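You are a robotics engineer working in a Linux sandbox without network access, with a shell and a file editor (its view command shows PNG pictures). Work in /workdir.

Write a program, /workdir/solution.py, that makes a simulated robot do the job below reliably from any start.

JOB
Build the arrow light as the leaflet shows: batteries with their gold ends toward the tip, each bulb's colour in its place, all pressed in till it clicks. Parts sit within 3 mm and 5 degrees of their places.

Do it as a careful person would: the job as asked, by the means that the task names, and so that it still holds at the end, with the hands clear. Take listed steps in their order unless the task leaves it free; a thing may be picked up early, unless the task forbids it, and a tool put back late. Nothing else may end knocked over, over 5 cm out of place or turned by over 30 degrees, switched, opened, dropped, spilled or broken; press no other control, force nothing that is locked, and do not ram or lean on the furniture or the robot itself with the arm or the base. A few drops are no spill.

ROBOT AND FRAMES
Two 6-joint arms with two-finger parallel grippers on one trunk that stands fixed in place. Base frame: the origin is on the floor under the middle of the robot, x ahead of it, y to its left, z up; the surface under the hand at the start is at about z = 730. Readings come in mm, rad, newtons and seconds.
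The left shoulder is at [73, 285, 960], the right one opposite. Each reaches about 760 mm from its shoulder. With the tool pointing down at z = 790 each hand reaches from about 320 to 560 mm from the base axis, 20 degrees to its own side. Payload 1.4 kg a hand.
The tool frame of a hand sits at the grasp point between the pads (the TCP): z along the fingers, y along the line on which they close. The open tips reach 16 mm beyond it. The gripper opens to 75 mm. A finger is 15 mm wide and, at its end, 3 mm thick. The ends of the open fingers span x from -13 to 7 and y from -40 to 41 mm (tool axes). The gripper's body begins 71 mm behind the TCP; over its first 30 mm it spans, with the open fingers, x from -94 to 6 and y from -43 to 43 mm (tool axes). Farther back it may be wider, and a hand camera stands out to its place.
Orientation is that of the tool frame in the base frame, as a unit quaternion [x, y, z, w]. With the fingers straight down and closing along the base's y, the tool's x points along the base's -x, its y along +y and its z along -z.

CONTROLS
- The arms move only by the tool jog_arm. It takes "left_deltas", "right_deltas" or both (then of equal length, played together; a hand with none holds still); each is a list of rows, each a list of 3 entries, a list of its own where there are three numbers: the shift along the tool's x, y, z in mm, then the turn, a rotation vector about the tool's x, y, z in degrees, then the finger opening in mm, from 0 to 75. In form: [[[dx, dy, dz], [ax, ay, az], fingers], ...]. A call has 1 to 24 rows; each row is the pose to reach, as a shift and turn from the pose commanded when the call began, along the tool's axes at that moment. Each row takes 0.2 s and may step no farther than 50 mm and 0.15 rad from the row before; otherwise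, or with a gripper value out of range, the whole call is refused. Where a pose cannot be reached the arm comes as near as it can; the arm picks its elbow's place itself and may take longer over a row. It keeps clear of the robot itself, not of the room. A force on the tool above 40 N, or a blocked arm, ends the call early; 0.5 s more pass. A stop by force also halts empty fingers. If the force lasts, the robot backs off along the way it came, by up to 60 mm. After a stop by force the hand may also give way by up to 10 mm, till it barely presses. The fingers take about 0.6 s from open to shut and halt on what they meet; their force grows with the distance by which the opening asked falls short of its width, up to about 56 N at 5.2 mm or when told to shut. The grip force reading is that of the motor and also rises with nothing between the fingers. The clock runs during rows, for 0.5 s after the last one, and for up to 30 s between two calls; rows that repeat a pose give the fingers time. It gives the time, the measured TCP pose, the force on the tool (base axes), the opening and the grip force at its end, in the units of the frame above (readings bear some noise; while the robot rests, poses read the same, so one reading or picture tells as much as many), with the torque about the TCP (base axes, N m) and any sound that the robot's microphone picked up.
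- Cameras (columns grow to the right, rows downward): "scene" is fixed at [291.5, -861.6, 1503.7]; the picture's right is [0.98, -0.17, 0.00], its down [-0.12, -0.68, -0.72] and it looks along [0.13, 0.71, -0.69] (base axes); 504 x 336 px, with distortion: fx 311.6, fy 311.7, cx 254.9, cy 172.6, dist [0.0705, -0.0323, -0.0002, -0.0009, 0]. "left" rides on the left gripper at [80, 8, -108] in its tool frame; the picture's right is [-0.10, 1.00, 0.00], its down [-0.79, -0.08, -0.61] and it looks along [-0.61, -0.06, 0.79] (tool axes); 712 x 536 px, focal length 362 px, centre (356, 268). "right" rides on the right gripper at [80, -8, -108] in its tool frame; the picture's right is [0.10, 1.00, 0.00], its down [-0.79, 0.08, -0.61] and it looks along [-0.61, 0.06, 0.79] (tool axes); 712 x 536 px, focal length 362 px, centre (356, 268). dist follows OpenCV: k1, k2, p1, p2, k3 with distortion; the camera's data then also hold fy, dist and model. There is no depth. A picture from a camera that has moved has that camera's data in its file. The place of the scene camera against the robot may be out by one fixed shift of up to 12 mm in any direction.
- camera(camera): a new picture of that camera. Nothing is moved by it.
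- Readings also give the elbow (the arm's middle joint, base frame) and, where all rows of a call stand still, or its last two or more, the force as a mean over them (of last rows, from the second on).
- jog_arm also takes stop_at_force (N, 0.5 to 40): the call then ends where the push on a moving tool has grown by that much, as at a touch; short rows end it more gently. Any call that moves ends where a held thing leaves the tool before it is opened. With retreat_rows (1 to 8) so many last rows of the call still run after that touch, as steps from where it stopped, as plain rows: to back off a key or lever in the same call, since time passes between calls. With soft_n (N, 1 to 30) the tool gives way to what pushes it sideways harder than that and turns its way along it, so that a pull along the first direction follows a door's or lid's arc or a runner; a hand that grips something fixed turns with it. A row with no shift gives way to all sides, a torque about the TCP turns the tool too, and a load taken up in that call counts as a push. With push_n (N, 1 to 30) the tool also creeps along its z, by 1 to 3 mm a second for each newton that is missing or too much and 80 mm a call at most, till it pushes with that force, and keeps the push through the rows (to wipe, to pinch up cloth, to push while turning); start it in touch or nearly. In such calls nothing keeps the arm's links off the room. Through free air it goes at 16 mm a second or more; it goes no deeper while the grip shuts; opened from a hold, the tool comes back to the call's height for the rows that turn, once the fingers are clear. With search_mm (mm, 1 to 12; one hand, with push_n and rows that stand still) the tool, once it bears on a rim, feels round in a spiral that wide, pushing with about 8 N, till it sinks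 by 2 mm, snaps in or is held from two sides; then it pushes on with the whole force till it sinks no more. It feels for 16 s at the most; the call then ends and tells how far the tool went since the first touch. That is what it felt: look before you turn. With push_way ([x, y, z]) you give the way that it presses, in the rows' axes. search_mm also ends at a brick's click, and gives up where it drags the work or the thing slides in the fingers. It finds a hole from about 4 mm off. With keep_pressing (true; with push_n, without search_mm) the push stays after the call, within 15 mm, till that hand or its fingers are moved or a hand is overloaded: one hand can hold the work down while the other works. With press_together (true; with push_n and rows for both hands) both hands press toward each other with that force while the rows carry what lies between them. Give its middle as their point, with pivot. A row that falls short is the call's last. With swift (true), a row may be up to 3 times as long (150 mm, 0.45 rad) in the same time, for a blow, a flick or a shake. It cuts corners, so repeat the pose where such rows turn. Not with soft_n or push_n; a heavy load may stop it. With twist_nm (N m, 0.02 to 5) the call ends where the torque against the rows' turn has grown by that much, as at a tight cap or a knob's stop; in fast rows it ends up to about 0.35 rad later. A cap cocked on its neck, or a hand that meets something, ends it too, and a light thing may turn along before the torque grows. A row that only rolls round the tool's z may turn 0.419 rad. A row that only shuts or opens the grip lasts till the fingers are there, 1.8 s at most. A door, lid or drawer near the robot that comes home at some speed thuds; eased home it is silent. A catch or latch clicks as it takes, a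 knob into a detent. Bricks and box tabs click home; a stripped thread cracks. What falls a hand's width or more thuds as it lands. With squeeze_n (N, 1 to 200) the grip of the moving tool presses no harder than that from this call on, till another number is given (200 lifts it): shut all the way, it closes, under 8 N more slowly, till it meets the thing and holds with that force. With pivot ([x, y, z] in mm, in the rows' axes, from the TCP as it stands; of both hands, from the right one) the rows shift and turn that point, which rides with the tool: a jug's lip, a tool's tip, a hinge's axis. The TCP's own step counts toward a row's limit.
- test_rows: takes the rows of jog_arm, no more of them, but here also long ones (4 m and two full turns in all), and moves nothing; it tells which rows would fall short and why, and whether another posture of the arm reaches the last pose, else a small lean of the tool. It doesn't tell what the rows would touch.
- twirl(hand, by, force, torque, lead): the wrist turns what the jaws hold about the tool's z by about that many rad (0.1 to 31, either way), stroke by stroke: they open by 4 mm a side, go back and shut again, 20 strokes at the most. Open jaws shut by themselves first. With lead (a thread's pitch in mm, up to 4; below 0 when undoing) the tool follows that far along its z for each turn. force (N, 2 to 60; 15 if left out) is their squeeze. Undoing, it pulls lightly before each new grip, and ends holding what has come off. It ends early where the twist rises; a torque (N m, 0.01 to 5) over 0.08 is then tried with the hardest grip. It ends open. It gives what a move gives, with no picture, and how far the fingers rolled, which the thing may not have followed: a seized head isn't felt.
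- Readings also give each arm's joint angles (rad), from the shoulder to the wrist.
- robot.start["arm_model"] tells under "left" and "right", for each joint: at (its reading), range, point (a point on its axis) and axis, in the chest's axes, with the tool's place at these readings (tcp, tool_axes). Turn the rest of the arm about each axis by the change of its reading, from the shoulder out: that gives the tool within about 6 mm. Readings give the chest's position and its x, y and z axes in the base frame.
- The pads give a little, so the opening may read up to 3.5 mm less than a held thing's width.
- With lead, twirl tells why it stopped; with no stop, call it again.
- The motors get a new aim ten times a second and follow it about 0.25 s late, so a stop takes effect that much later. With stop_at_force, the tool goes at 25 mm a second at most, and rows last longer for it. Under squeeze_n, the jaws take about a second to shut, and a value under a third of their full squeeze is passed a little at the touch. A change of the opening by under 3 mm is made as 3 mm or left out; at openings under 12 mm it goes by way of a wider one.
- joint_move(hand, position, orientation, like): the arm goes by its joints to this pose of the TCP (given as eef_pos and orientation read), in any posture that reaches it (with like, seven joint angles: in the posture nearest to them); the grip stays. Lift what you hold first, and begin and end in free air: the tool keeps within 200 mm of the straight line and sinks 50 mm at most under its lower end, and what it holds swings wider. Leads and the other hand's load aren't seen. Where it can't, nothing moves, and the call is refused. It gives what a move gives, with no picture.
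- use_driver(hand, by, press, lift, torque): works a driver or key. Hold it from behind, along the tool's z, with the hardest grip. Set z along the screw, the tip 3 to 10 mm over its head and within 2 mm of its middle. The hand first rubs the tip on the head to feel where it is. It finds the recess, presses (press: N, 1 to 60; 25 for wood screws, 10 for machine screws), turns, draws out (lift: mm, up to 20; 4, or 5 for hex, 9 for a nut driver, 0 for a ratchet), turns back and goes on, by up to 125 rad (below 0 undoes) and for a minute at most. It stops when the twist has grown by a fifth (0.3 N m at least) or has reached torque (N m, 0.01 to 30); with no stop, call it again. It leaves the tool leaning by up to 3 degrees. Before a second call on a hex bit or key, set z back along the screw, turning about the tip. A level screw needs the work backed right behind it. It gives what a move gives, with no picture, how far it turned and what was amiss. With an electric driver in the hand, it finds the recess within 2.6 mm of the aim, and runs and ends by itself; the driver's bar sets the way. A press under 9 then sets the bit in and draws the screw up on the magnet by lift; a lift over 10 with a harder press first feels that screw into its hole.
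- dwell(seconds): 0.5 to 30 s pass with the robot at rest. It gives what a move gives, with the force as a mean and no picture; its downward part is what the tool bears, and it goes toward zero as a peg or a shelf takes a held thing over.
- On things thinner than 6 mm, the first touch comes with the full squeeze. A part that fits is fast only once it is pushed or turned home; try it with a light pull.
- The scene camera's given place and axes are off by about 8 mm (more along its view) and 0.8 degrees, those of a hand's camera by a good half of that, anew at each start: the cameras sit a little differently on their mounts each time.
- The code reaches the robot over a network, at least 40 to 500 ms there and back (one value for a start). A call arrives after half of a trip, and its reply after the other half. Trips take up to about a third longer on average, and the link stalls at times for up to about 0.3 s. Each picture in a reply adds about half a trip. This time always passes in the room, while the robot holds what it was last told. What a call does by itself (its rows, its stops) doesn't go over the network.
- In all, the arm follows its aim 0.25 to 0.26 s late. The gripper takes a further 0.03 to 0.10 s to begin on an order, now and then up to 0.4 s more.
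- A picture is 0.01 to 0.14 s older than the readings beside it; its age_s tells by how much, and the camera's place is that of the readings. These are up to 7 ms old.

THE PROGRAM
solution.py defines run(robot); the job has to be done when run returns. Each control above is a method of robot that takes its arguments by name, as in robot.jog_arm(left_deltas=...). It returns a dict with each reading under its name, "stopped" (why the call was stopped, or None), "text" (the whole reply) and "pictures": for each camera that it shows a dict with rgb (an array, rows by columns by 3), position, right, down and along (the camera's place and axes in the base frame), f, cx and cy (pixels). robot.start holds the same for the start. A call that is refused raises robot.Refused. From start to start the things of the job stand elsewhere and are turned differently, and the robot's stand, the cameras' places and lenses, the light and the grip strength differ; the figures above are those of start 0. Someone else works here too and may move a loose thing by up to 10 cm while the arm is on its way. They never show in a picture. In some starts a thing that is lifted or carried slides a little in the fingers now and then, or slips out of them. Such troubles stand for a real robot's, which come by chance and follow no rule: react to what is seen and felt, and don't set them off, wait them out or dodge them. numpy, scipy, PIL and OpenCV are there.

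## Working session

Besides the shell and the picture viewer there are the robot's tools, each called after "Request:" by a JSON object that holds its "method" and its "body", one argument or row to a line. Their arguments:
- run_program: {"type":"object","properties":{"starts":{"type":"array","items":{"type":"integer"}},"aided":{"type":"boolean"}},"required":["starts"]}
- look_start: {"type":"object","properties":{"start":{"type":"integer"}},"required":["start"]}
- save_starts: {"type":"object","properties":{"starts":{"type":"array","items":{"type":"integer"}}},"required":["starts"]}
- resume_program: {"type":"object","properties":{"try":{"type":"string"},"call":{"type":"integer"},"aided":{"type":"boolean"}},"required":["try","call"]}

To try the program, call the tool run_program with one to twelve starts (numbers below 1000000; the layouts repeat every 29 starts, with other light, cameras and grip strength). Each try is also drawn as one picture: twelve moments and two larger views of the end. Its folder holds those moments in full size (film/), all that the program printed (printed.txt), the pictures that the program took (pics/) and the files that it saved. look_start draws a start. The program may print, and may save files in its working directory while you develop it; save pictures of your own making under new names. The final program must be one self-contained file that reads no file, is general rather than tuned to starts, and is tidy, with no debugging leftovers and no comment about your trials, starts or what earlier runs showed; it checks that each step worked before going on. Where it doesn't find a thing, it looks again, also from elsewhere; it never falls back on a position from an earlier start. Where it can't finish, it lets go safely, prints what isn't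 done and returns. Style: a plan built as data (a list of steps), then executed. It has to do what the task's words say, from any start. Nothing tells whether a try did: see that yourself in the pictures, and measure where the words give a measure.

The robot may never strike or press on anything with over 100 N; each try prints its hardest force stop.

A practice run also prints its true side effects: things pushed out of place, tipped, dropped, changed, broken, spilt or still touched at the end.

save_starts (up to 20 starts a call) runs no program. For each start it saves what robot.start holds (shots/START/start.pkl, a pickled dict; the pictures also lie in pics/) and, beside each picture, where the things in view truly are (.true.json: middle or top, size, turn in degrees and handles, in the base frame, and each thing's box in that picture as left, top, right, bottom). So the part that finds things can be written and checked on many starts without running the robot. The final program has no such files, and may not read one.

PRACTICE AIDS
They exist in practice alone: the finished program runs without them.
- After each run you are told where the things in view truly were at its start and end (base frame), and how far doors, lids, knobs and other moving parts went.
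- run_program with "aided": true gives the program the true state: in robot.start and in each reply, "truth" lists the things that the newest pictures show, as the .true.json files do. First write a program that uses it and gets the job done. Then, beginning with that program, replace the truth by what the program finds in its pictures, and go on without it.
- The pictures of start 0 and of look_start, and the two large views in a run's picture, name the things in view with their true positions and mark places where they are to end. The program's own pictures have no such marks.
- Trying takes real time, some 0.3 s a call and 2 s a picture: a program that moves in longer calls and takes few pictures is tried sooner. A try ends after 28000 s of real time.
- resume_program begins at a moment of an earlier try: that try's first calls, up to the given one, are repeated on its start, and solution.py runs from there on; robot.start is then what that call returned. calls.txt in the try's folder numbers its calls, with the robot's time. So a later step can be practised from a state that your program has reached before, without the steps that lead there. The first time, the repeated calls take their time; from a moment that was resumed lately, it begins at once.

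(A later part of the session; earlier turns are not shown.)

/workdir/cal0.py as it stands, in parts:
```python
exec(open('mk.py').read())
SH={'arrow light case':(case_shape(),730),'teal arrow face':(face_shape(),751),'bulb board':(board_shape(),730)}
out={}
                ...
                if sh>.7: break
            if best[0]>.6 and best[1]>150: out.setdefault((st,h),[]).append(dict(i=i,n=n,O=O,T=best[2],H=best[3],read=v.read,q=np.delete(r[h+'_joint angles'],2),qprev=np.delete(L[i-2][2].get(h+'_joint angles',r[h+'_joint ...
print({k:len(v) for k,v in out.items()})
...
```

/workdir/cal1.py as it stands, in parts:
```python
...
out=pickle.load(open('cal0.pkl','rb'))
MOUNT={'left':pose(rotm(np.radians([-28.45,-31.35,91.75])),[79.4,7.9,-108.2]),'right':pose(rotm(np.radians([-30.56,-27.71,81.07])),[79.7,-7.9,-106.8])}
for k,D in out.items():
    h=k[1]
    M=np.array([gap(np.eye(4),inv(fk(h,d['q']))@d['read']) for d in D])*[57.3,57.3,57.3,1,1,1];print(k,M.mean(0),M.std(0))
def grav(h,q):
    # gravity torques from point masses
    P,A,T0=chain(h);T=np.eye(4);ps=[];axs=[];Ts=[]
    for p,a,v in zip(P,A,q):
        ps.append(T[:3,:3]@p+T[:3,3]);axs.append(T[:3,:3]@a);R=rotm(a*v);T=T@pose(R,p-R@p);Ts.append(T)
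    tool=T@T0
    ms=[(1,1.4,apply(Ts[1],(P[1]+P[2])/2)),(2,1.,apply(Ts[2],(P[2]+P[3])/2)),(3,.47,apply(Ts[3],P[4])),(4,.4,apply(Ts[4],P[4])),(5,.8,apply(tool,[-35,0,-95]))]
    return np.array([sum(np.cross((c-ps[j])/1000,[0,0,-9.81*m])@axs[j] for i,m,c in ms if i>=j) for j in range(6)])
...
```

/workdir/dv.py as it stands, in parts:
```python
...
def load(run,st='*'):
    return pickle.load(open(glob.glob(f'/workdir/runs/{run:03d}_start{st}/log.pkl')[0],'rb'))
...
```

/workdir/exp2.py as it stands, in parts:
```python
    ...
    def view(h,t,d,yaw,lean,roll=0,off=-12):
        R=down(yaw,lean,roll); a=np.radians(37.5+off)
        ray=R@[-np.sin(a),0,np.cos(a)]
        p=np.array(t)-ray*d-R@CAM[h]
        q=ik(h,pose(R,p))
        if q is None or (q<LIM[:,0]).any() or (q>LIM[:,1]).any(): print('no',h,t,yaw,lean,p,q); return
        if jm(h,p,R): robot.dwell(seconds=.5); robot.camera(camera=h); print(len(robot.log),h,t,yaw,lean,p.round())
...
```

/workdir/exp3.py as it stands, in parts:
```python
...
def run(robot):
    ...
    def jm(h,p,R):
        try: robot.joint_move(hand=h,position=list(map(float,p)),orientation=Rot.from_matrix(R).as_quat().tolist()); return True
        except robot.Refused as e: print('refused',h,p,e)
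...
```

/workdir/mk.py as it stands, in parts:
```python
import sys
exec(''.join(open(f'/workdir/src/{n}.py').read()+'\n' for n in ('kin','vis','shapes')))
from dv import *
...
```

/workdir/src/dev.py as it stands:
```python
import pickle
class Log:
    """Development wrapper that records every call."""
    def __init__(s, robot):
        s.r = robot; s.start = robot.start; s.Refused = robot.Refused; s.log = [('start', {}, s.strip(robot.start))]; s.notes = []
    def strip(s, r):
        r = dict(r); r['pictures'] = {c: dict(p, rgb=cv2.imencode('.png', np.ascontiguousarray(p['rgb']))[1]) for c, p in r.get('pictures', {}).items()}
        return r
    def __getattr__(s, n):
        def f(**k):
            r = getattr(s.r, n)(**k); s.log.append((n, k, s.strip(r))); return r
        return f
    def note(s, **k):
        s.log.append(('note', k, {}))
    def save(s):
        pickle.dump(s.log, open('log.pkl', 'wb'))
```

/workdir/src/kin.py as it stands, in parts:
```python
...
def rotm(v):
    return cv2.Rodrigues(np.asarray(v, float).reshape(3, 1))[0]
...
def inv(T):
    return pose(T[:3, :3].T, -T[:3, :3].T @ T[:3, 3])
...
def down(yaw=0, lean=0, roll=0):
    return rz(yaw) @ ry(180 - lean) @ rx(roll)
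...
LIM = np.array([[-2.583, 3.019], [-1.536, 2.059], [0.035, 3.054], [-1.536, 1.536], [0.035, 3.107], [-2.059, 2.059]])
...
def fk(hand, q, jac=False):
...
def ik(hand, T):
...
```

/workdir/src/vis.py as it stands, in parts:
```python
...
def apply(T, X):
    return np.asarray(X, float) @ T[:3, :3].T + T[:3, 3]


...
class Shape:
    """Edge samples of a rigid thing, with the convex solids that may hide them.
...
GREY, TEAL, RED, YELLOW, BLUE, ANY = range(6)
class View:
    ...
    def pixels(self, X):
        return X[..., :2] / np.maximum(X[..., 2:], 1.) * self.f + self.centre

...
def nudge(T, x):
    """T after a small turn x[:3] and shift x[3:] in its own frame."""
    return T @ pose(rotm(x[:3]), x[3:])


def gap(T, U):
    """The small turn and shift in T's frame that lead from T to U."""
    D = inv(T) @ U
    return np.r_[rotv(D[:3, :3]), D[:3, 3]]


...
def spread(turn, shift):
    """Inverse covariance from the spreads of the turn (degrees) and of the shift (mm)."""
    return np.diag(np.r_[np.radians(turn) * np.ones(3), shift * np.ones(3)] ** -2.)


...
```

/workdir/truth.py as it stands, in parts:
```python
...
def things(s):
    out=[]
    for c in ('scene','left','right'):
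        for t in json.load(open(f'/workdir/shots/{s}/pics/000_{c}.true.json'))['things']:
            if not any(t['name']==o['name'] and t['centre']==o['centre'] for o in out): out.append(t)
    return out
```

View /workdir/v/a.png

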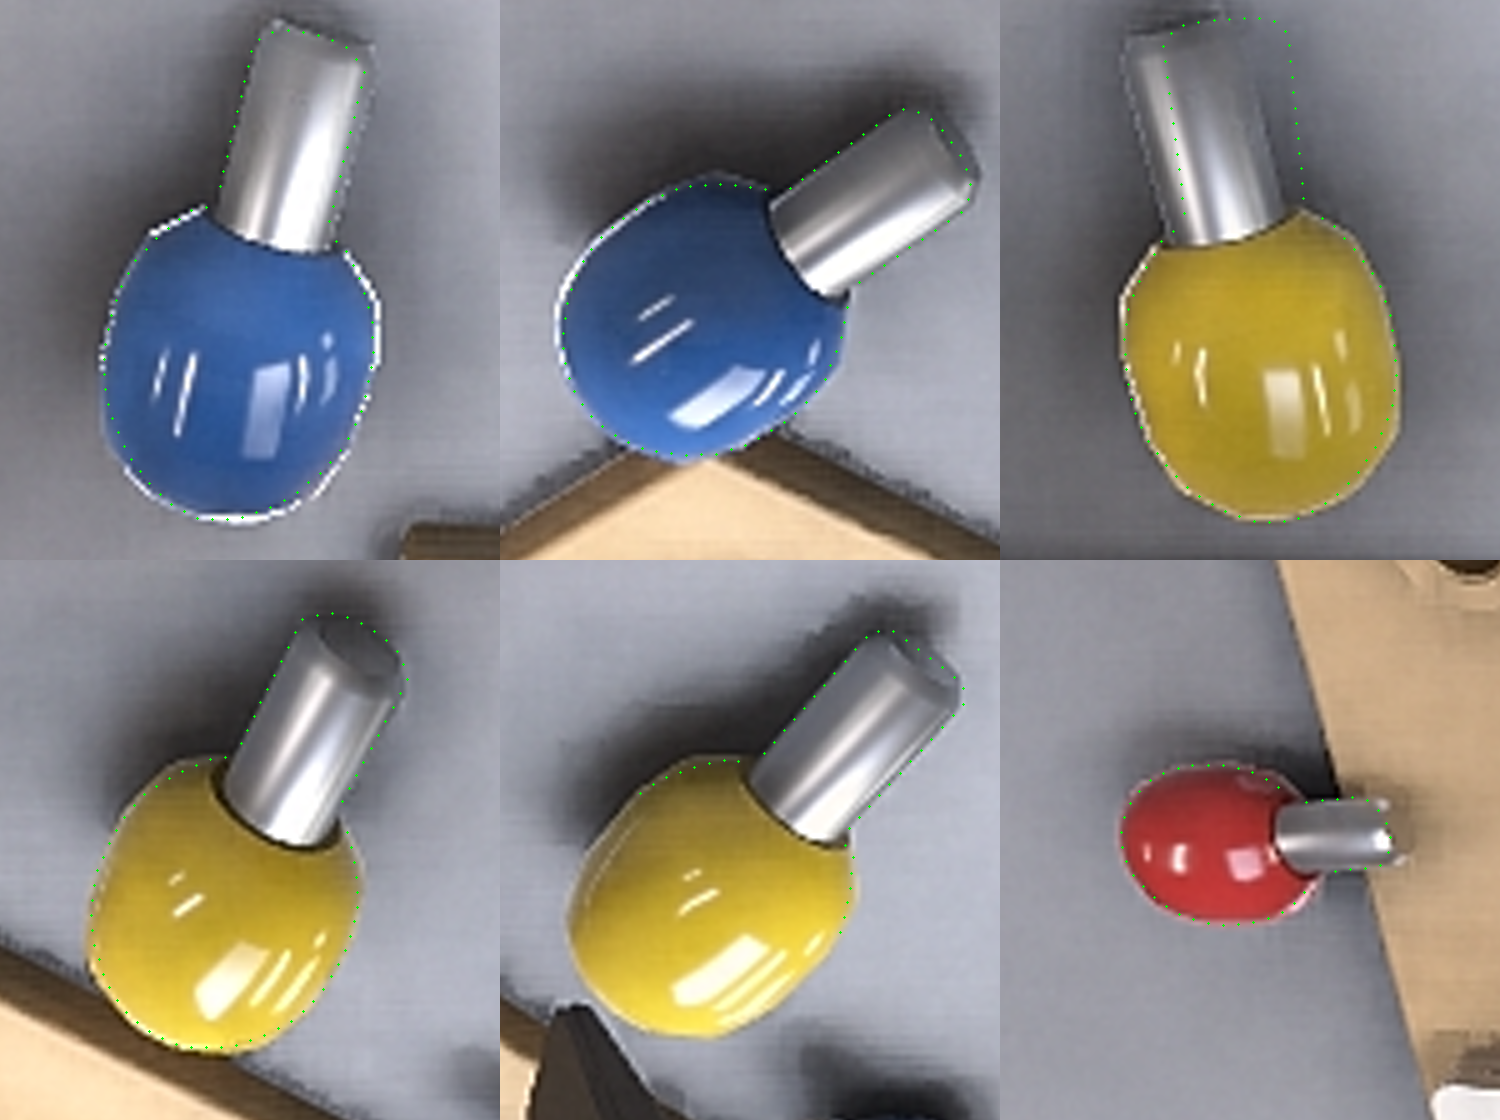

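```bash
cd /workdir; cat > cal2.py <<'E'
exec(open('cal1.py').read().split("for k,D in out.items():")[0])
src=open('cal1.py').read();exec(src[src.index('def grav'):src.index("for k,D in out.items():\n    h=k[1];names")])
for k,D in out.items():
    h=k[1];D=[d for d in D if d['sh']>.68 and d['i']%1==0];names=sorted({(d['n'],tuple(d['O'][:2,3])) for d in D})
    L=load(7,k[0])
    D=[d for d in D if L[d['i']-2][0]=='joint_move']
    if k==(15,'left'): D=[d for d in D if d['n']!='arrow light case']
    for d in D:
        d['qq']=ik(h,d['read']@inv(MOUNT[h]));d['tau']=grav(h,d['qq'])
        q2=np.delete(L[d['i']-4][2][h+'_joint angles'],2) if h+'_joint angles' in L[d['i']-4][2] else d['qprev']
        s0=np.sign(d['qprev']-q2);d['s']=np.clip(s0+(d['qq']-d['qprev'])/.006,-1,1)
    for mode in (0,1,2):
        def res(x,raw=False):
            r=[]
            for d in D:
                q=d['qq']+x[:6]
                if mode>=1: q=q+x[12:18]*d['s']
                if mode==2: q=q+x[18:24]*d['tau']
                C=nudge(fk(h,q)@MOUNT[h],x[6:12]);j=24+3*names.index((d['n'],tuple(d['O'][:2,3])))
                O=nudge(d['O'],np.r_[0,0,x[j],x[j+1],x[j+2],0]);e=gap(C,O@inv(d['T']))
                e[3:]+=np.cross(e[:3],[0,0,200])
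                r.append(e*[57.3,57.3,57.3,1,1,1] if raw else e*[200,200,200,1,1,1])
            if raw: return np.array(r)
            return np.r_[np.ravel(r),x[:6]/.05*.3,x[6:9]/.008*.3,x[9:12]/4*.3,x[12:24]/.02*.3,x[24::3]/.005*.3,x[25::3]*.6,x[26::3]*.6]
        s=least_squares(res,np.zeros(24+3*len(names)),loss='soft_l1',x_scale='jac',max_nfev=15);x=s.x
        print(k,len(D),mode,res(x,True).std(0),*(('play',x[12:18]*57.3) if mode else ()),*(('flex',x[18:24]*57.3) if mode>1 else ()))
E
time python3 cal2.py | sed 's/  */ /g'
```

```text
(1, 'left') 31 0 [0.31 0.18 0.23 1.1 2.17 2.31]
(1, 'left') 31 1 [0.28 0.18 0.2 1.2 2. 2.24] play [-0.06 -0.08 -0.15 -0.1 0.09 -0.09]
(1, 'left') 31 2 [0.29 0.17 0.18 1.24 2. 2.06] play [-0.07 -0.11 -0.14 -0.14 0.09 -0.09] flex [ 0. 0.05 0.58 -0. 0.39 0.25]
(1, 'right') 37 0 [0.2 0.2 0.17 1.29 1.6 1.73]
(1, 'right') 37 1 [0.19 0.19 0.16 1.21 1.46 1.68] play [-0.14 -0.02 -0.02 -0.09 -0.08 -0.05]
(1, 'right') 37 2 [0.17 0.12 0.14 1.01 1.29 1.42] play [-0.12 -0.07 0.04 -0.13 -0.13 -0.05] flex [-0. 0.05 0.53 0.37 -0.13 -0.75]
(5, 'left') 34 0 [0.27 0.2 0.24 0.89 1.3 1.01]
(5, 'left') 34 1 [0.27 0.19 0.23 0.94 1.27 0.98] play [-0.04 0.01 0.02 -0.06 0. 0. ]
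(5, 'left') 34 2 [0.28 0.19 0.21 0.98 1.14 0.95] play [-0.04 0.03 0.04 -0.04 0.04 0.02] flex [ 0. 0.01 -0.3 0.39 0.86 1.31]
(5, 'right') 38 0 [0.32 0.28 0.36 1.41 1.45 1.76]
(5, 'right') 38 1 [0.33 0.24 0.36 1.21 1.32 1.73] play [-0.11 -0.08 -0.1 -0.13 0. -0.05]
(5, 'right') 38 2 [0.32 0.27 0.33 1.24 1.04 1.37] play [-0.15 -0.11 -0.02 -0.06 -0.13 -0.08] flex [-0. 0.09 0.65 0.17 -1.07 -0.91]
(15, 'left') 14 0 [0.61 0.36 0.13 2.81 4.76 0.82]
(15, 'left') 14 1 [0.64 0.29 0.15 2.58 4.22 0.55] play [-0.03 -0.08 0.17 0.16 0.16 -0. ]
(15, 'left') 14 2 [0.69 0.26 0.18 2.41 3.98 0.43] play [-0.04 -0.07 0.15 0.26 0.17 -0. ] flex [-0. -0.02 -0.17 0.65 -0.75 0.36]
(15, 'right') 32 0 [0.25 0.2 0.16 0.94 1.4 1.32]
(15, 'right') 32 1 [0.26 0.18 0.15 0.84 1.29 1.26] play [-0.11 -0. 0.02 -0.02 0.02 -0.03]
(15, 'right') 32 2 [0.23 0.13 0.14 0.81 1.29 1.09] play [-0.11 -0.01 0.03 -0.05 -0.01 -0.04] flex [-0. 0.05 0.17 0.42 0.29 -2.77]
real	0m50.800s
user	0m50.296s
sys	0m0.190s
```

```bash
cd /workdir; cat > src/arm.py <<'E'
# ---------------------------------------------------------------- self-calibration

TABLE = 730.
MOUNT = {'left': pose(rotm(np.radians([-28.45, -31.35, 91.75])), [79.4, 7.9, -108.2]),
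         'right': pose(rotm(np.radians([-30.56, -27.71, 81.07])), [79.7, -7.9, -106.8])}
FINGER_BACK = [(6.3, 15.5), (-4.5, 15.5), (-9.9, 10), (-14.3, 5), (-18.3, 0), (-23.5, -8), (-28.5, -18), (-31.8, -28), (-36, -40)]
FINGER_THICK = [(2.85, 14), (4.4, 5), (6.1, -5), (7.5, -12), (10.6, -20), (13.9, -28), (17.5, -36)]


def finger_shape(opening):
    shape = Shape()
    for s in (-1, 1):
        y = s * opening / 2
        for a, b in zip(FINGER_BACK[:6], FINGER_BACK[1:]):
            shape.line((a[0], y, a[1]), (b[0], y, b[1]), (0, -s, 0), GREY, 1.5)
        for a, b in zip(FINGER_THICK[:5], FINGER_THICK[1:]):
            shape.line((6.3, y + s * a[0], a[1]), (6.3, y + s * b[0], b[1]), (0, s, 0), GREY, 1.5)
        shape.line((6.3, y + s * .6, 15.1), (6.3, y + s * 2.2, 15.1), (0, 0, 1), GREY, .4)
    return shape


def finger_mask(view, mount, opening, margin):
    """True where the picture is free of the gripper."""
    mask = np.ones(view.mask.shape, np.uint8)
    polygons = [[(8, y, -60) for y in (-75, 75)] + [(8, y, -104) for y in (75, -75)]]
    for s in (-1, 1):
        y = s * opening / 2
        outer = [(6.3, y + s * t, z) for t, z in [(2.5, 15.5)] + FINGER_THICK + [(26, -50), (30, -62)]]
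        polygons.append(outer + [(-45, y, -62)] + [(x, y, z) for x, z in FINGER_BACK[::-1]])
        polygons.append(outer + [(6.3, y, -62), (6.3, y, 15.5)])
    for polygon in polygons:
        cv2.fillPoly(mask, [np.round(view.pixels(apply(inv(mount), polygon))).astype(np.int32)], 0)
    mask[470:] = 0
    return cv2.erode(mask, cv2.getStructuringElement(cv2.MORPH_ELLIPSE, (2 * margin + 1,) * 2)) > 0


class Calibration:
    """A Kalman filter over each arm's errors and the places of the large flat things.

    An arm has fixed joint offsets, a slack that renews itself as the arm travels, and an error of
    its camera's mount. A thing has a turn about the vertical and a place on the table."""

    SLACK = np.radians([.2, .15, .2, .3, .25, .25])

    def __init__(self):
        self.at = {'left': 0, 'right': 18, 'case': 36, 'face': 39, 'board': 42}
        arm = np.r_[np.radians([.7, .7, .7, 2.5, 1.5, 2.]), self.SLACK, np.radians([.35] * 3), [4.] * 3]
        self.x, self.P = np.zeros(45), np.diag(np.r_[arm, arm, np.ones(9)] ** 2)
        self.height, self.last = {}, {}

    def offset(self, hand, x=None):
        x, i = self.x if x is None else x, self.at[hand]
        return x[i:i + 6] + x[i + 6:i + 12]

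    def mount(self, hand, x=None):
        x, i = self.x if x is None else x, self.at[hand]
        return nudge(MOUNT[hand], x[i + 12:i + 18])

    def camera(self, hand, q, x=None):
        return fk(hand, q + self.offset(hand, x)) @ self.mount(hand, x)

    def thing(self, name, x=None):
        x, i = self.x if x is None else x, self.at[name]
        return pose(rotm([0, 0, x[i]]), [x[i + 1], x[i + 2], self.height[name]])

    def place(self, name, T, turn=10., shift=30.):
        """Starts a thing's estimate anew."""
        s = slice(self.at[name], self.at[name] + 3)
        self.height[name] = T[2, 3]
        self.x[s] = np.arctan2(T[1, 0], T[0, 0]), T[0, 3], T[1, 3]
        self.P[s], self.P[:, s] = 0, 0
        self.P[s, s] = np.diag([np.radians(turn), shift, shift]) ** 2

    def travel(self, hand, q):
        s = slice(self.at[hand] + 6, self.at[hand] + 12)
        keep = .95 * np.exp(-np.linalg.norm(q - self.last.get(hand, q)) / .7)
        self.last[hand] = q
        self.x[s] *= keep
        self.P[s] *= keep
        self.P[:, s] *= keep
        self.P[s, s] += np.diag(self.SLACK ** 2) * (1 - keep ** 2)

    def linear(self, model, hand, name, x):
        T, J = model(x), np.zeros((6, 45))
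        used = list(range(self.at[hand], self.at[hand] + 18)) + (list(range(self.at[name], self.at[name] + 3)) if name else [])
        for i in used:
            J[:, i] = gap(T, model(x + 1e-5 * np.eye(45)[i])) / 1e-5
        return T, J

    def learn(self, model, hand, name, seen, told, gate=np.inf):
        """Takes in that model(x) was seen as seen, with the inverse covariance told."""
        noise = np.linalg.inv(told + spread(30, 200)) * 4 + np.linalg.inv(spread(.03, .1))
        x = self.x
        for _ in range(3):
            T, J = self.linear(model, hand, name, x)
            miss = gap(T, seen) + J @ (x - self.x)
            S = J @ self.P @ J.T + noise
            gain = np.linalg.solve(S, J @ self.P).T
            x = self.x + gain @ miss
        surprise = miss @ np.linalg.solve(S, miss)
        if surprise > gate:
            return False
        self.x, self.P = x, self.P - gain @ S @ gain.T
        self.P = (self.P + self.P.T) / 2
        return True

    def sighting(self, hand, q, name):
        return lambda x: inv(self.camera(hand, q, x)) @ self.thing(name, x)


# ---------------------------------------------------------------- moving an arm

STIFFNESS = np.array([80., 80, 80, 10, 10, 10])


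class Arm:
    """Drives one soft arm by joint angles, leading each joint by the lag that friction causes."""

    def __init__(self, robot, hand, calibration):
        self.robot, self.hand, self.cal = robot, hand, calibration
        self.lag = np.array([[8., 20, 15, 22, 17, 14]] * 2) / 1000
        self.opening, self.aim, self.heard = 75., None, []
        self.take(robot.start)

    def take(self, reply):
        self.reply = reply
        read = pose(Rot.from_quat(reply[self.hand + '_orientation']).as_matrix(), reply[self.hand + '_eef_pos'])
        q = ik(self.hand, read)
        self.q = np.delete(reply[self.hand + '_joint angles'], 2) if q is None else q
        self.width, self.force = reply[self.hand + '_gripper_width'], np.array(reply[self.hand + '_ft_force'])

    @property
    def pose(self):
        return fk(self.hand, self.q + self.cal.offset(self.hand))

    def joints(self, T, margin=.09):
        """The joint readings that put the tool at T, or None out of reach."""
        q = ik(self.hand, T)
        if q is None:
            return None
        q = q - self.cal.offset(self.hand)
        return q if (q > LIM[:, 0] + margin).all() and (q < LIM[:, 1] - margin).all() and q[2] > .5 else None

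    def sync(self, q=None):
        """Tells the arm an absolute aim, from which later rows count."""
        q = self.q if q is None else q
        T = fk(self.hand, q)
        self.take(self.robot.joint_move(hand=self.hand, position=T[:3, 3].tolist(), like=np.insert(q, 2, 0).tolist(),
                                        orientation=Rot.from_matrix(T[:3, :3]).as_quat().tolist()))
        self.aim = q

    def play(self, aims, **options):
        """Sends the joint aims as rows; gives why the arm was stopped, or None."""
        path, last = [], self.aim
        for q in aims:
            q = np.clip(q, LIM[:, 0] + .03, LIM[:, 1] - .03)
            step = gap(fk(self.hand, last), fk(self.hand, q))
            n = int(max(np.linalg.norm(step[:3]) / .135, np.linalg.norm(step[3:]) / 44)) + 1
            path += [last + (q - last) * (i + 1) / n for i in range(n)]
            last = q
        while path:
            part, path = path[:20], path[20:]
            origin = fk(self.hand, self.aim)
            steps = [gap(origin, fk(self.hand, q)) for q in part]
            rows = [[s[3:].tolist(), np.degrees(s[:3]).tolist(), float(self.opening)] for s in steps]
            self.take(self.robot.jog_arm(**{self.hand + '_deltas': rows}, **options))
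            self.aim = part[-1]
            if self.reply['stopped']:
                self.aim = self.q
                return self.reply['stopped']
        return None

    def lead(self, way):
        return np.where(way > 0, self.lag[0], self.lag[1]) * way

    def follow(self, path, hold=2, **options):
        """Follows joint angles, each joint led in the way that it moves."""
        aims, last, way = [], self.q, np.zeros(6)
        for q in path:
            way = np.where(np.abs(q - last) > 4e-4, np.sign(q - last), way)
            aims.append(q + self.lead(way))
            last = q
        stopped = self.play(aims + aims[-1:] * hold, **options)
        return stopped, way

    def line(self, T, step=25., start=None):
        """Joint angles along the straight way to T, or None out of reach."""
        start = self.pose if start is None else start
        d = gap(start, T)
        n = int(max(np.linalg.norm(d[3:]), np.linalg.norm(d[:3]) * 220) / step) + 1
        path = [self.joints(nudge(start, d * (i + 1) / n), .04) for i in range(n)]
        return None if any(q is None for q in path) else path

    def grip(self, opening, squeeze=None, rows=4):
        self.opening = opening
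        self.play([self.aim] * rows, **({'squeeze_n': squeeze} if squeeze else {}))

    def load(self, force, point=(0, 0, 0)):
        """The lead of the joints that pushes with force (base axes) at a point of the tool."""
        T, J = fk(self.hand, self.q + self.cal.offset(self.hand), True)
        return J.T @ np.r_[force, np.cross(T[:3, :3] @ point, force)] / 1000 / STIFFNESS
E
sed -i "s/for n in ('kin','vis','shapes')/for n in ('kin','vis','shapes','arm')/" mk.py
cat > exp4.py <<'E'
def run(robot):
    np.set_printoptions(precision=1,suppress=True,linewidth=160)
    robot=Log(robot); rng=np.random.default_rng(2); cal=Calibration(); a=Arm(robot,'right',cal); a.sync()
    print(a.reply['text'][-200:])
    def show(tag,T):
        print(tag,(a.pose[:3,3]-T[:3,3]),(a.q-a.joints(T))*1000,(a.aim-a.q)*1000)
    for k in range(7):
        T=pose(down(rng.uniform(-30,80),rng.uniform(0,25)),[300,-120,800]+rng.uniform(-1,1,3)*[50,60,0])
        up=lambda h:pose(T[:3,:3],T[:3,3]+[0,0,h])
        a.follow(a.line(up(60),40),0)
        a.follow(a.line(up(15),10));show('down15',up(15))
        a.play([a.aim]*3);show('  hold',up(15))
        a.follow(a.line(up(5),3));show('down5',up(5))
        T[:3,3]+=np.r_[rng.uniform(-2,2,2),0]
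        a.follow(a.line(up(2),1));show('side',up(2))
        a.follow(a.line(up(2),1));show('side',up(2))
        q=a.joints(up(2));sg=np.array([1,1,1,-1,1,1])
        a.play([q+a.lead(sg*(-1)**i)*f for i,f in enumerate(np.linspace(1.7,.9,12))]+[q]*2);show('dither',up(2))
    # press on the table
    a.grip(0,200)
    T=pose(down(30,0),[300,-150,765]);a.follow(a.line(T,20))
    T[2,3]=735;a.follow(a.line(T,3));print('touch',a.pose[:3,3],a.force);q=a.q
    for F in (0,5,10,15,20,25,30,35):
        print(a.play([q+a.load([0,0,-F])]*4));print(F,a.pose[:3,3],(a.q-q)*1000,a.force,a.reply['right_wrist_torque'],(a.aim-a.q)*1000)
    print(a.reply['text'])
    a.play([q]*2);T[2,3]=800;a.follow(a.line(T,20));show('up',T)
    robot.save()
E
cat > b.sh <<'E'
#!/bin/bash
cd /workdir; cat src/kin.py src/vis.py src/shapes.py src/arm.py $(ls src/see.py src/job.py 2>/dev/null) src/dev.py $1 > solution.py; python3 -m py_compile solution.py
E
chmod +x b.sh; ./b.sh exp4.py
```

```text
(no output)
```

Request:
{"method": "run_program", "body": {
  "starts": [1],
  "aided": true
}}

```text
start 1: the program ran to its end; ended at 294 s after 94 calls; force stops 2, the hardest at 42 N; side effects: none; picture: runs/008_start1/film.png
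truly, at the start (base frame, mm): arrow light case middle [501.0, -14.0, 754.0], turned -90.0 degrees; teal arrow face middle [517.0, 299.0, 760.0], turned -94.0 degrees; white party plaque middle [464.0, -501.0, 746.0], turned -86.0 degrees; black switch knob middle [438.0, 431.0, 749.0], turned -94.0 degrees; blue and gold battery middle [473.0, -218.0, 746.0], turned -56.0 degrees; blue and gold battery middle [538.0, -392.0, 746.0], turned -161.0 degrees; red push-in bulb middle [620.0, -474.0, 750.0], turned -77.0 degrees; yellow push-in bulb middle [343.0, -487.0, 741.0], turned -25.0 degrees; blue push-in bulb middle [637.0, -412.0, 741.0], turned -49.0 degrees; red push-in bulb middle [480.0, -334.0, 762.0], turned -88.0 degrees; yellow push-in bulb middle [393.0, -426.0, 743.0], turned -148.0 degrees; blue push-in bulb middle [597.0, -322.0, 750.0], turned 112.0 degrees; red push-in bulb middle [478.0, -279.0, 762.0], turned -88.0 degrees; yellow push-in bulb middle [526.0, -443.0, 750.0], turned -85.0 degrees; blue push-in bulb middle [596.0, -254.0, 750.0], turned -99.0 degrees; bulb board middle [509.0, -360.0, 741.0], turned -88.0 degrees
truly, at the end (base frame, mm): arrow light case middle [501.0, -14.0, 754.0], turned -90.0 degrees; teal arrow face middle [517.0, 299.0, 760.0], turned -94.0 degrees; white party plaque middle [464.0, -501.0, 746.0], turned -86.0 degrees; black switch knob middle [438.0, 431.0, 749.0], turned -94.0 degrees; blue and gold battery middle [473.0, -218.0, 746.0], turned -56.0 degrees; blue and gold battery middle [538.0, -392.0, 746.0], turned -161.0 degrees; red push-in bulb middle [620.0, -474.0, 750.0], turned -77.0 degrees; yellow push-in bulb middle [343.0, -487.0, 741.0], turned -25.0 degrees; blue push-in bulb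 middle [637.0, -412.0, 741.0], turned -49.0 degrees; red push-in bulb middle [480.0, -334.0, 762.0], turned -88.0 degrees; blue push-in bulb middle [597.0, -322.0, 750.0], turned 112.0 degrees; red push-in bulb middle [478.0, -279.0, 762.0], turned -88.0 degrees; yellow push-in bulb middle [526.0, -443.0, 750.0], turned -85.0 degrees; blue push-in bulb middle [596.0, -254.0, 750.0], turned -99.0 degrees; bulb board middle [509.0, -360.0, 741.0], turned -88.0 degrees; arrow face board middle [517.0, 301.0, 740.0], turned -94.0 degrees
5.2 -189.5  -74.1 -426.2] [ 112.3 -125.9    5.2  189.5   74.1  426.2]
touch [ 395.5 -152.1  744.2] [-1.5 -0.2 25.4]
None
0 [ 403.1 -152.8  746.4] [ -14.6   32.4  -79.8  108.4  -71.8 -278.9] [-11.9  -3.2  22.5] [-0.15, 0.19, -0.12] [  14.6  -32.4   79.8 -108.4   71.8  278.9]
None
5 [ 403.  -153.1  745.5] [ -15.7   39.4  -88.7  118.5  -73.1 -280.1] [-11.   -2.   28.3] [-0.15, 0.23, -0.13] [  15.7  -17.3  100.4 -115.2   64.4  281.4]
None
10 [ 402.7 -153.2  744.6] [ -15.3   46.3  -97.1  128.   -72.1 -278.9] [-11.1  -0.7  32.8] [-0.14, 0.22, -0.12] [  15.3   -2.2  120.3 -123.4   54.7  281.3]
None
15 [ 401.1 -154.4  740.6] [ -17.1   63.6 -108.7  140.7  -74.4 -281.1] [-11.3   0.   34.9] [-0.16, 0.23, -0.16] [  17.1    2.5  143.2 -136.8   48.2  284.4]
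None
20 [ 400.7 -154.5  739.6] [ -17.4   70.5 -116.7  150.   -75.6 -281.5] [-11.2  -0.1  38.5] [-0.13, 0.28, -0.09] [  17.4   17.1  161.4 -153.6   41.1  284.8]
stopped in row 2 (right hand): the force on the tool passed its limit at 41 N (the readings are from after the stop); the commanded pose is now the measured one
25 [ 402.2 -151.8  747.7] [ -13.8   52.3 -125.9  171.6  -77.8 -279.4] [ 0.9 -0.4  1.1] [0.01, 0.02, 0.0] [0. 0. 0. 0. 0. 0.]
None
30 [ 394.2 -152.8  739.6] [ -7.2  17.6 -10.3  10.2 -22.8 -29.9] [-0.2 -0.2 34.4] [-0.01, 0.19, 0.14] [  7.2 114.6  79.  -17.4 -27.1  34.2]
None
35 [ 393.  -152.5  738.9] [ -5.5  18.7  -8.5   9.4 -21.7 -21.1] [ 1.3 -0.3 38.3] [-0.05, 0.23, 0.13] [  5.5 132.2  88.4  30.5 -35.1  33.3]
clock: 289.8
left_eef_pos: [273.7, 28.2, 950.9]
left_orientation: [0.009, 1.0, 0.001, 0.012]
left_ft_force: [-0.6, 1.0, 0.1]
left_mean force: [-0.14, 0.09, 0.18]
left_wrist_torque: [0.02, 0.0, -0.02]
left_gripper_width: 75.0
left_grip_force: 0.0
left_joint angles: [0.822, 0.386, 0.0, 1.473, 1.267, 1.59, 0.805]
left_elbow: [140.9, 212.0, 1205.1]
right_eef_pos: [393.0, -152.5, 738.9]
right_orientation: [-0.42, 0.902, 0.006, 0.105]
right_ft_force: [1.3, -0.3, 38.3]
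right_mean force: [1.35, 0.65, 37.39]
right_wrist_torque: [-0.05, 0.23, 0.13]
right_gripper_width: 0.0
right_grip_force: 0.0
right_joint angles: [0.463, 0.661, 0.0, 1.976, 0.291, 1.564, -0.408]
right_elbow: [222.9, -219.0, 1168.1]
right joints allow a turn about the tool's z of: [2.618, -1.745]
chest position: [-0.5, 0.3, 960.1]
chest axes: [[1.0, 0.0, 0.0005], [0.0, 1.0, -0.0002], [-0.0005, 0.0002, 1.0]]
stops so far: 2, the hardest at 42 N
up [ -5.3  -5.7 -12. ] [ -4.   31.9  18.6 -22.2   4.1  -6.2] [ 12.  -51.9  -3.6  44.2 -21.1  20.2]
```

```bash
cd /workdir; sed 's/  */ /g' runs/008_start1/printed.txt | head -64
```

```text
ht_joint angles: [-0.768, 0.084, 0.0, 1.709, 1.365, 1.574, -0.754]
right_elbow: [90.0, -329.0, 1223.0]
chest position: [0.2, 0.1, 960.0]
chest axes: [[1.0, 0.0, 0.0], [0.0, 1.0, 0.0], [0.0, 0.0, 1.0]]
down15 [-0.1 0.3 0.2] [-0.3 0.7 -1.8 2.5 -2.1 0.6] [ 0.3 19.3 16.8 -24.5 19.1 13.4]
 hold [-0.2 0.2 -0. ] [-0.4 0.7 -0.8 1.5 -2.2 0.4] [ 0.4 19.3 15.8 -23.5 19.2 13.6]
down5 [-0. 0.3 0.6] [-0.3 -3.5 2.1 -1.7 -2.4 -1.5] [ 0.3 23.5 12.9 -20.3 19.4 1.5]
side [1.6 0.6 1.1] [-2.3 -3.9 0. -4.6 -4.7 -3.6] [ -5.7 23.9 -0. -17.4 4.7 -10.4]
side [-0. 1.3 0.9] [ 4.3 -3.7 0.7 -0.9 0.6 0.8] [ 3.7 23.7 -0.7 22.9 16.4 13.2]
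dither [-1.1 0.4 -1. ] [ 2.6 1.7 2.8 -2.1 -0.1 1.3] [-2.6 -1.7 -2.8 2.1 0.1 -1.3]
down15 [ 1. 0.2 -0.3] [-3.2 1.8 -0.8 -3.8 -4.5 -2.9] [ -4.8 18.2 15.8 -18.2 21.5 16.9]
 hold [ 0.9 0. -0.5] [-2.8 2.6 -1.2 -2.8 -3.1 -2.5] [ -5.2 17.4 16.2 -19.2 20.1 16.5]
down5 [-0.4 1.4 0.7] [ 3. -5.2 4.5 -5.8 -2.9 0.6] [ 5. 25.2 10.5 -16.2 19.9 13.4]
side [1.2 0.8 0.9] [-0.8 -3.8 1.1 -5.7 -1.8 -3.3] [ 0.8 23.8 -1.1 -16.3 18.8 3.3]
side [ 0.1 -0.1 1. ] [-2.1 -3. -0.1 1.9 -3.1 -2.2] [ 2.1 23. -14.9 20.1 20.1 16.2]
dither [ 0. -0.4 -0.1] [-2. -0.2 1. -0.7 -1.6 -1.6] [ 2. 0.2 -1. 0.7 1.6 1.6]
down15 [-4.1 -1.7 -4.8] [-4.8 5.1 14.3 -3.7 0.9 69.7] [ 12.8 14.9 0.7 -18.3 -17.9 -83.7]
 hold [-4.7 -1.7 -5.4] [-3.4 6.9 14.2 -2.6 2.1 71. ] [ 11.4 13.1 0.8 -19.4 -19.1 -85. ]
down5 [-0.9 1. -2.5] [-3.5 6.7 1.5 -1.6 1.6 70.3] [ 11.5 13.3 -1.5 -20.4 -18.6 -84.3]
side [-5.1 -2.5 -4.9] [-3.8 3.6 17.4 -3.1 5.7 78.2] [ 3.8 -3.6 -2.4 -18.9 -5.7 -92.2]
side [-3.1 -1.5 -3.6] [-4.6 4.1 10.5 -1.2 5.4 75.3] [ 4.6 -4.1 -25.5 1.2 -5.4 -89.3]
dither [-4.3 -1.7 -4.5] [-3.5 4.2 14.7 -3.7 4.7 76.5] [ 3.5 -4.2 -14.7 3.7 -4.7 -76.5]
down15 [-9.7 -0.8 -7.1] [12.3 6.6 23.5 -5.9 19.6 88.2] [ -20.3 13.4 -8.5 -16.1 -36.6 -102.2]
 hold [-9.8 -0.9 -7.3] [12.1 6.8 24.4 -6.9 19.5 88.1] [ -20.1 13.2 -9.4 -15.1 -36.5 -102.1]
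down5 [-4.5 1.8 -3.3] [10.8 6.3 7.1 -2.5 19.4 85.7] [-18.8 13.7 -22.1 -19.5 -36.4 -99.7]
side [-3.2 2. -0.6] [ 9. -4.8 10. -4.9 19.5 89.5] [ -17. 4.8 -10. -17.1 -36.5 -103.5]
side [-3.1 2. -0.5] [ 8.9 -4.7 9.3 -4.2 18.7 85.6] [-16.9 4.7 -24.3 4.2 -35.7 -99.6]
dither [-6.3 1.6 -3. ] [13.2 -1.2 16.2 -6.4 18.7 86.1] [-13.2 1.2 -16.2 6.4 -18.7 -86.1]
down15 [ 34.8 -38.8 -41.6] [ -92.6 11.4 192.9 -398.5 54.9 -474.6] [ 100.6 8.6 -207.9 420.5 -71.9 488.6]
 hold [ 34.9 -38.5 -41.3] [ -92.7 12.3 189.7 -394.5 53.8 -474.4] [ 100.7 7.7 -204.7 416.5 -70.8 488.4]
down5 [ 32.2 -46.5 -54.3] [ -96.1 66.3 182.8 -404.6 76.4 -476.1] [ 104.1 -46.3 -197.8 426.6 -93.4 490.1]
side [ 32.5 -40.8 -44.4] [ -94.2 27.3 192.5 -406.7 50.7 -483.4] [ 102.2 -47.3 -207.5 428.7 -67.7 497.4]
side [ 31.7 -40.6 -44.1] [ -89. 25.7 192.9 -403.2 58.3 -474.9] [ 97. -45.7 -207.9 425.2 -75.3 488.9]
dither [ 39. -38.5 -42.6] [ -93.8 29.1 179. -410.5 64.4 -477.3] [ 93.8 -29.1 -179. 410.5 -64.4 477.3]
down15 [ 42.4 -29.3 -49.8] [-105.7 61.4 214.5 -494.2 -38.2 -458.5] [ 113.7 -41.4 -229.5 516.2 21.2 472.5]
 hold [ 42.5 -29.2 -49.8] [-105.6 61.8 213.8 -493.9 -38.2 -458.5] [ 113.6 -41.8 -228.8 515.9 21.2 472.5]
down5 [ 55.5 -30. -53.4] [-178.6 87.7 225.1 -583.8 -217.6 -728.5] [0. 0. 0. 0. 0. 0.]
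side [ 28.3 -19.3 -30.6] [ -82.3 26.2 144.3 -323.8 -70.5 -391.3] [ 90.3 -46.2 -159.3 345.8 87.5 405.3]
side [ 27.8 -19.8 -31.7] [ -80.7 29.5 144.5 -323.8 -68. -396.1] [ 88.7 -49.5 -159.5 345.8 85. 410.1]
dither [ 30.7 -19.6 -30.1] [ -84.2 30.8 133.3 -315.2 -66.7 -399.7] [ 84.2 -30.8 -133.3 315.2 66.7 399.7]
down15 [ 45.1 -21.3 -32.7] [-109.4 108.9 19. -175.2 -49.7 -427.2] [117.4 -88.9 -4. 197.2 66.7 441.2]
 hold [ 45. -21.3 -32.7] [-110. 110. 16.6 -171.5 -51.3 -427.8] [118. -90. -1.6 193.5 68.3 441.8]
down5 [ 52.8 -10.8 -29.8] [-105.5 114.5 1. -201.4 -76.1 -420.2] [ 113.5 -134.5 -16. 223.4 93.1 434.2]
side [ 49.6 -18. -35.4] [-116.3 129.3 5.6 -195.2 -70.3 -438.7] [ 124.3 -149.3 9.4 217.2 87.3 452.7]
side [ 54.8 -12.8 -30.8] [-113.8 123. -6.6 -198.7 -78.1 -428.6] [ 121.8 -143. 6.6 220.7 95.1 442.6]
dither [ 51.7 -14.4 -32.4] [-112.3 125.9 -5.2 -189.5 -74.1 -426.2] [ 112.3 -125.9 5.2 189.5 74.1 426.2]
touch [ 395.5 -152.1 744.2] [-1.5 -0.2 25.4]
None
0 [ 403.1 -152.8 746.4] [ -14.6 32.4 -79.8 108.4 -71.8 -278.9] [-11.9 -3.2 22.5] [-0.15, 0.19, -0.12] [ 14.6 -32.4 79.8 -108.4 71.8 278.9]
None
5 [ 403. -153.1 745.5] [ -15.7 39.4 -88.7 118.5 -73.1 -280.1] [-11. -2. 28.3] [-0.15, 0.23, -0.13] [ 15.7 -17.3 100.4 -115.2 64.4 281.4]
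None
10 [ 402.7 -153.2 744.6] [ -15.3 46.3 -97.1 128. -72.1 -278.9] [-11.1 -0.7 32.8] [-0.14, 0.22, -0.12] [ 15.3 -2.2 120.3 -123.4 54.7 281.3]
None
15 [ 401.1 -154.4 740.6] [ -17.1 63.6 -108.7 140.7 -74.4 -281.1] [-11.3 0. 34.9] [-0.16, 0.23, -0.16] [ 17.1 2.5 143.2 -136.8 48.2 284.4]
None
20 [ 400.7 -154.5 739.6] [ -17.4 70.5 -116.7 150. -75.6 -281.5] [-11.2 -0.1 38.5] [-0.13, 0.28, -0.09] [ 17.4 17.1 161.4 -153.6 41.1 284.8]
stopped in row 2 (right hand): the force on the tool passed its limit at 41 N (the readings are from after the stop); the commanded pose is now the measured one
25 [ 402.2 -151.8 747.7] [ -13.8 52.3 -125.9 171.6 -77.8 -279.4] [ 0.9 -0.4 1.1] [0.01, 0.02, 0.0] [0. 0. 0. 0. 0. 0.]
None
30 [ 394.2 -152.8 739.6] [ -7.2 17.6 -10.3 10.2 -22.8 -29.9] [-0.2 -0.2 34.4] [-0.01, 0.19, 0.14] [ 7.2 114.6 79. -17.4 -27.1 34.2]
None
35 [ 393. -152.5 738.9] [ -5.5 18.7 -8.5 9.4 -21.7 -21.1] [ 1.3 -0.3 38.3] [-0.05, 0.23, 0.13] [ 5.5 132.2 88.4 30.5 -35.1 33.3]
clock: 289.8
```

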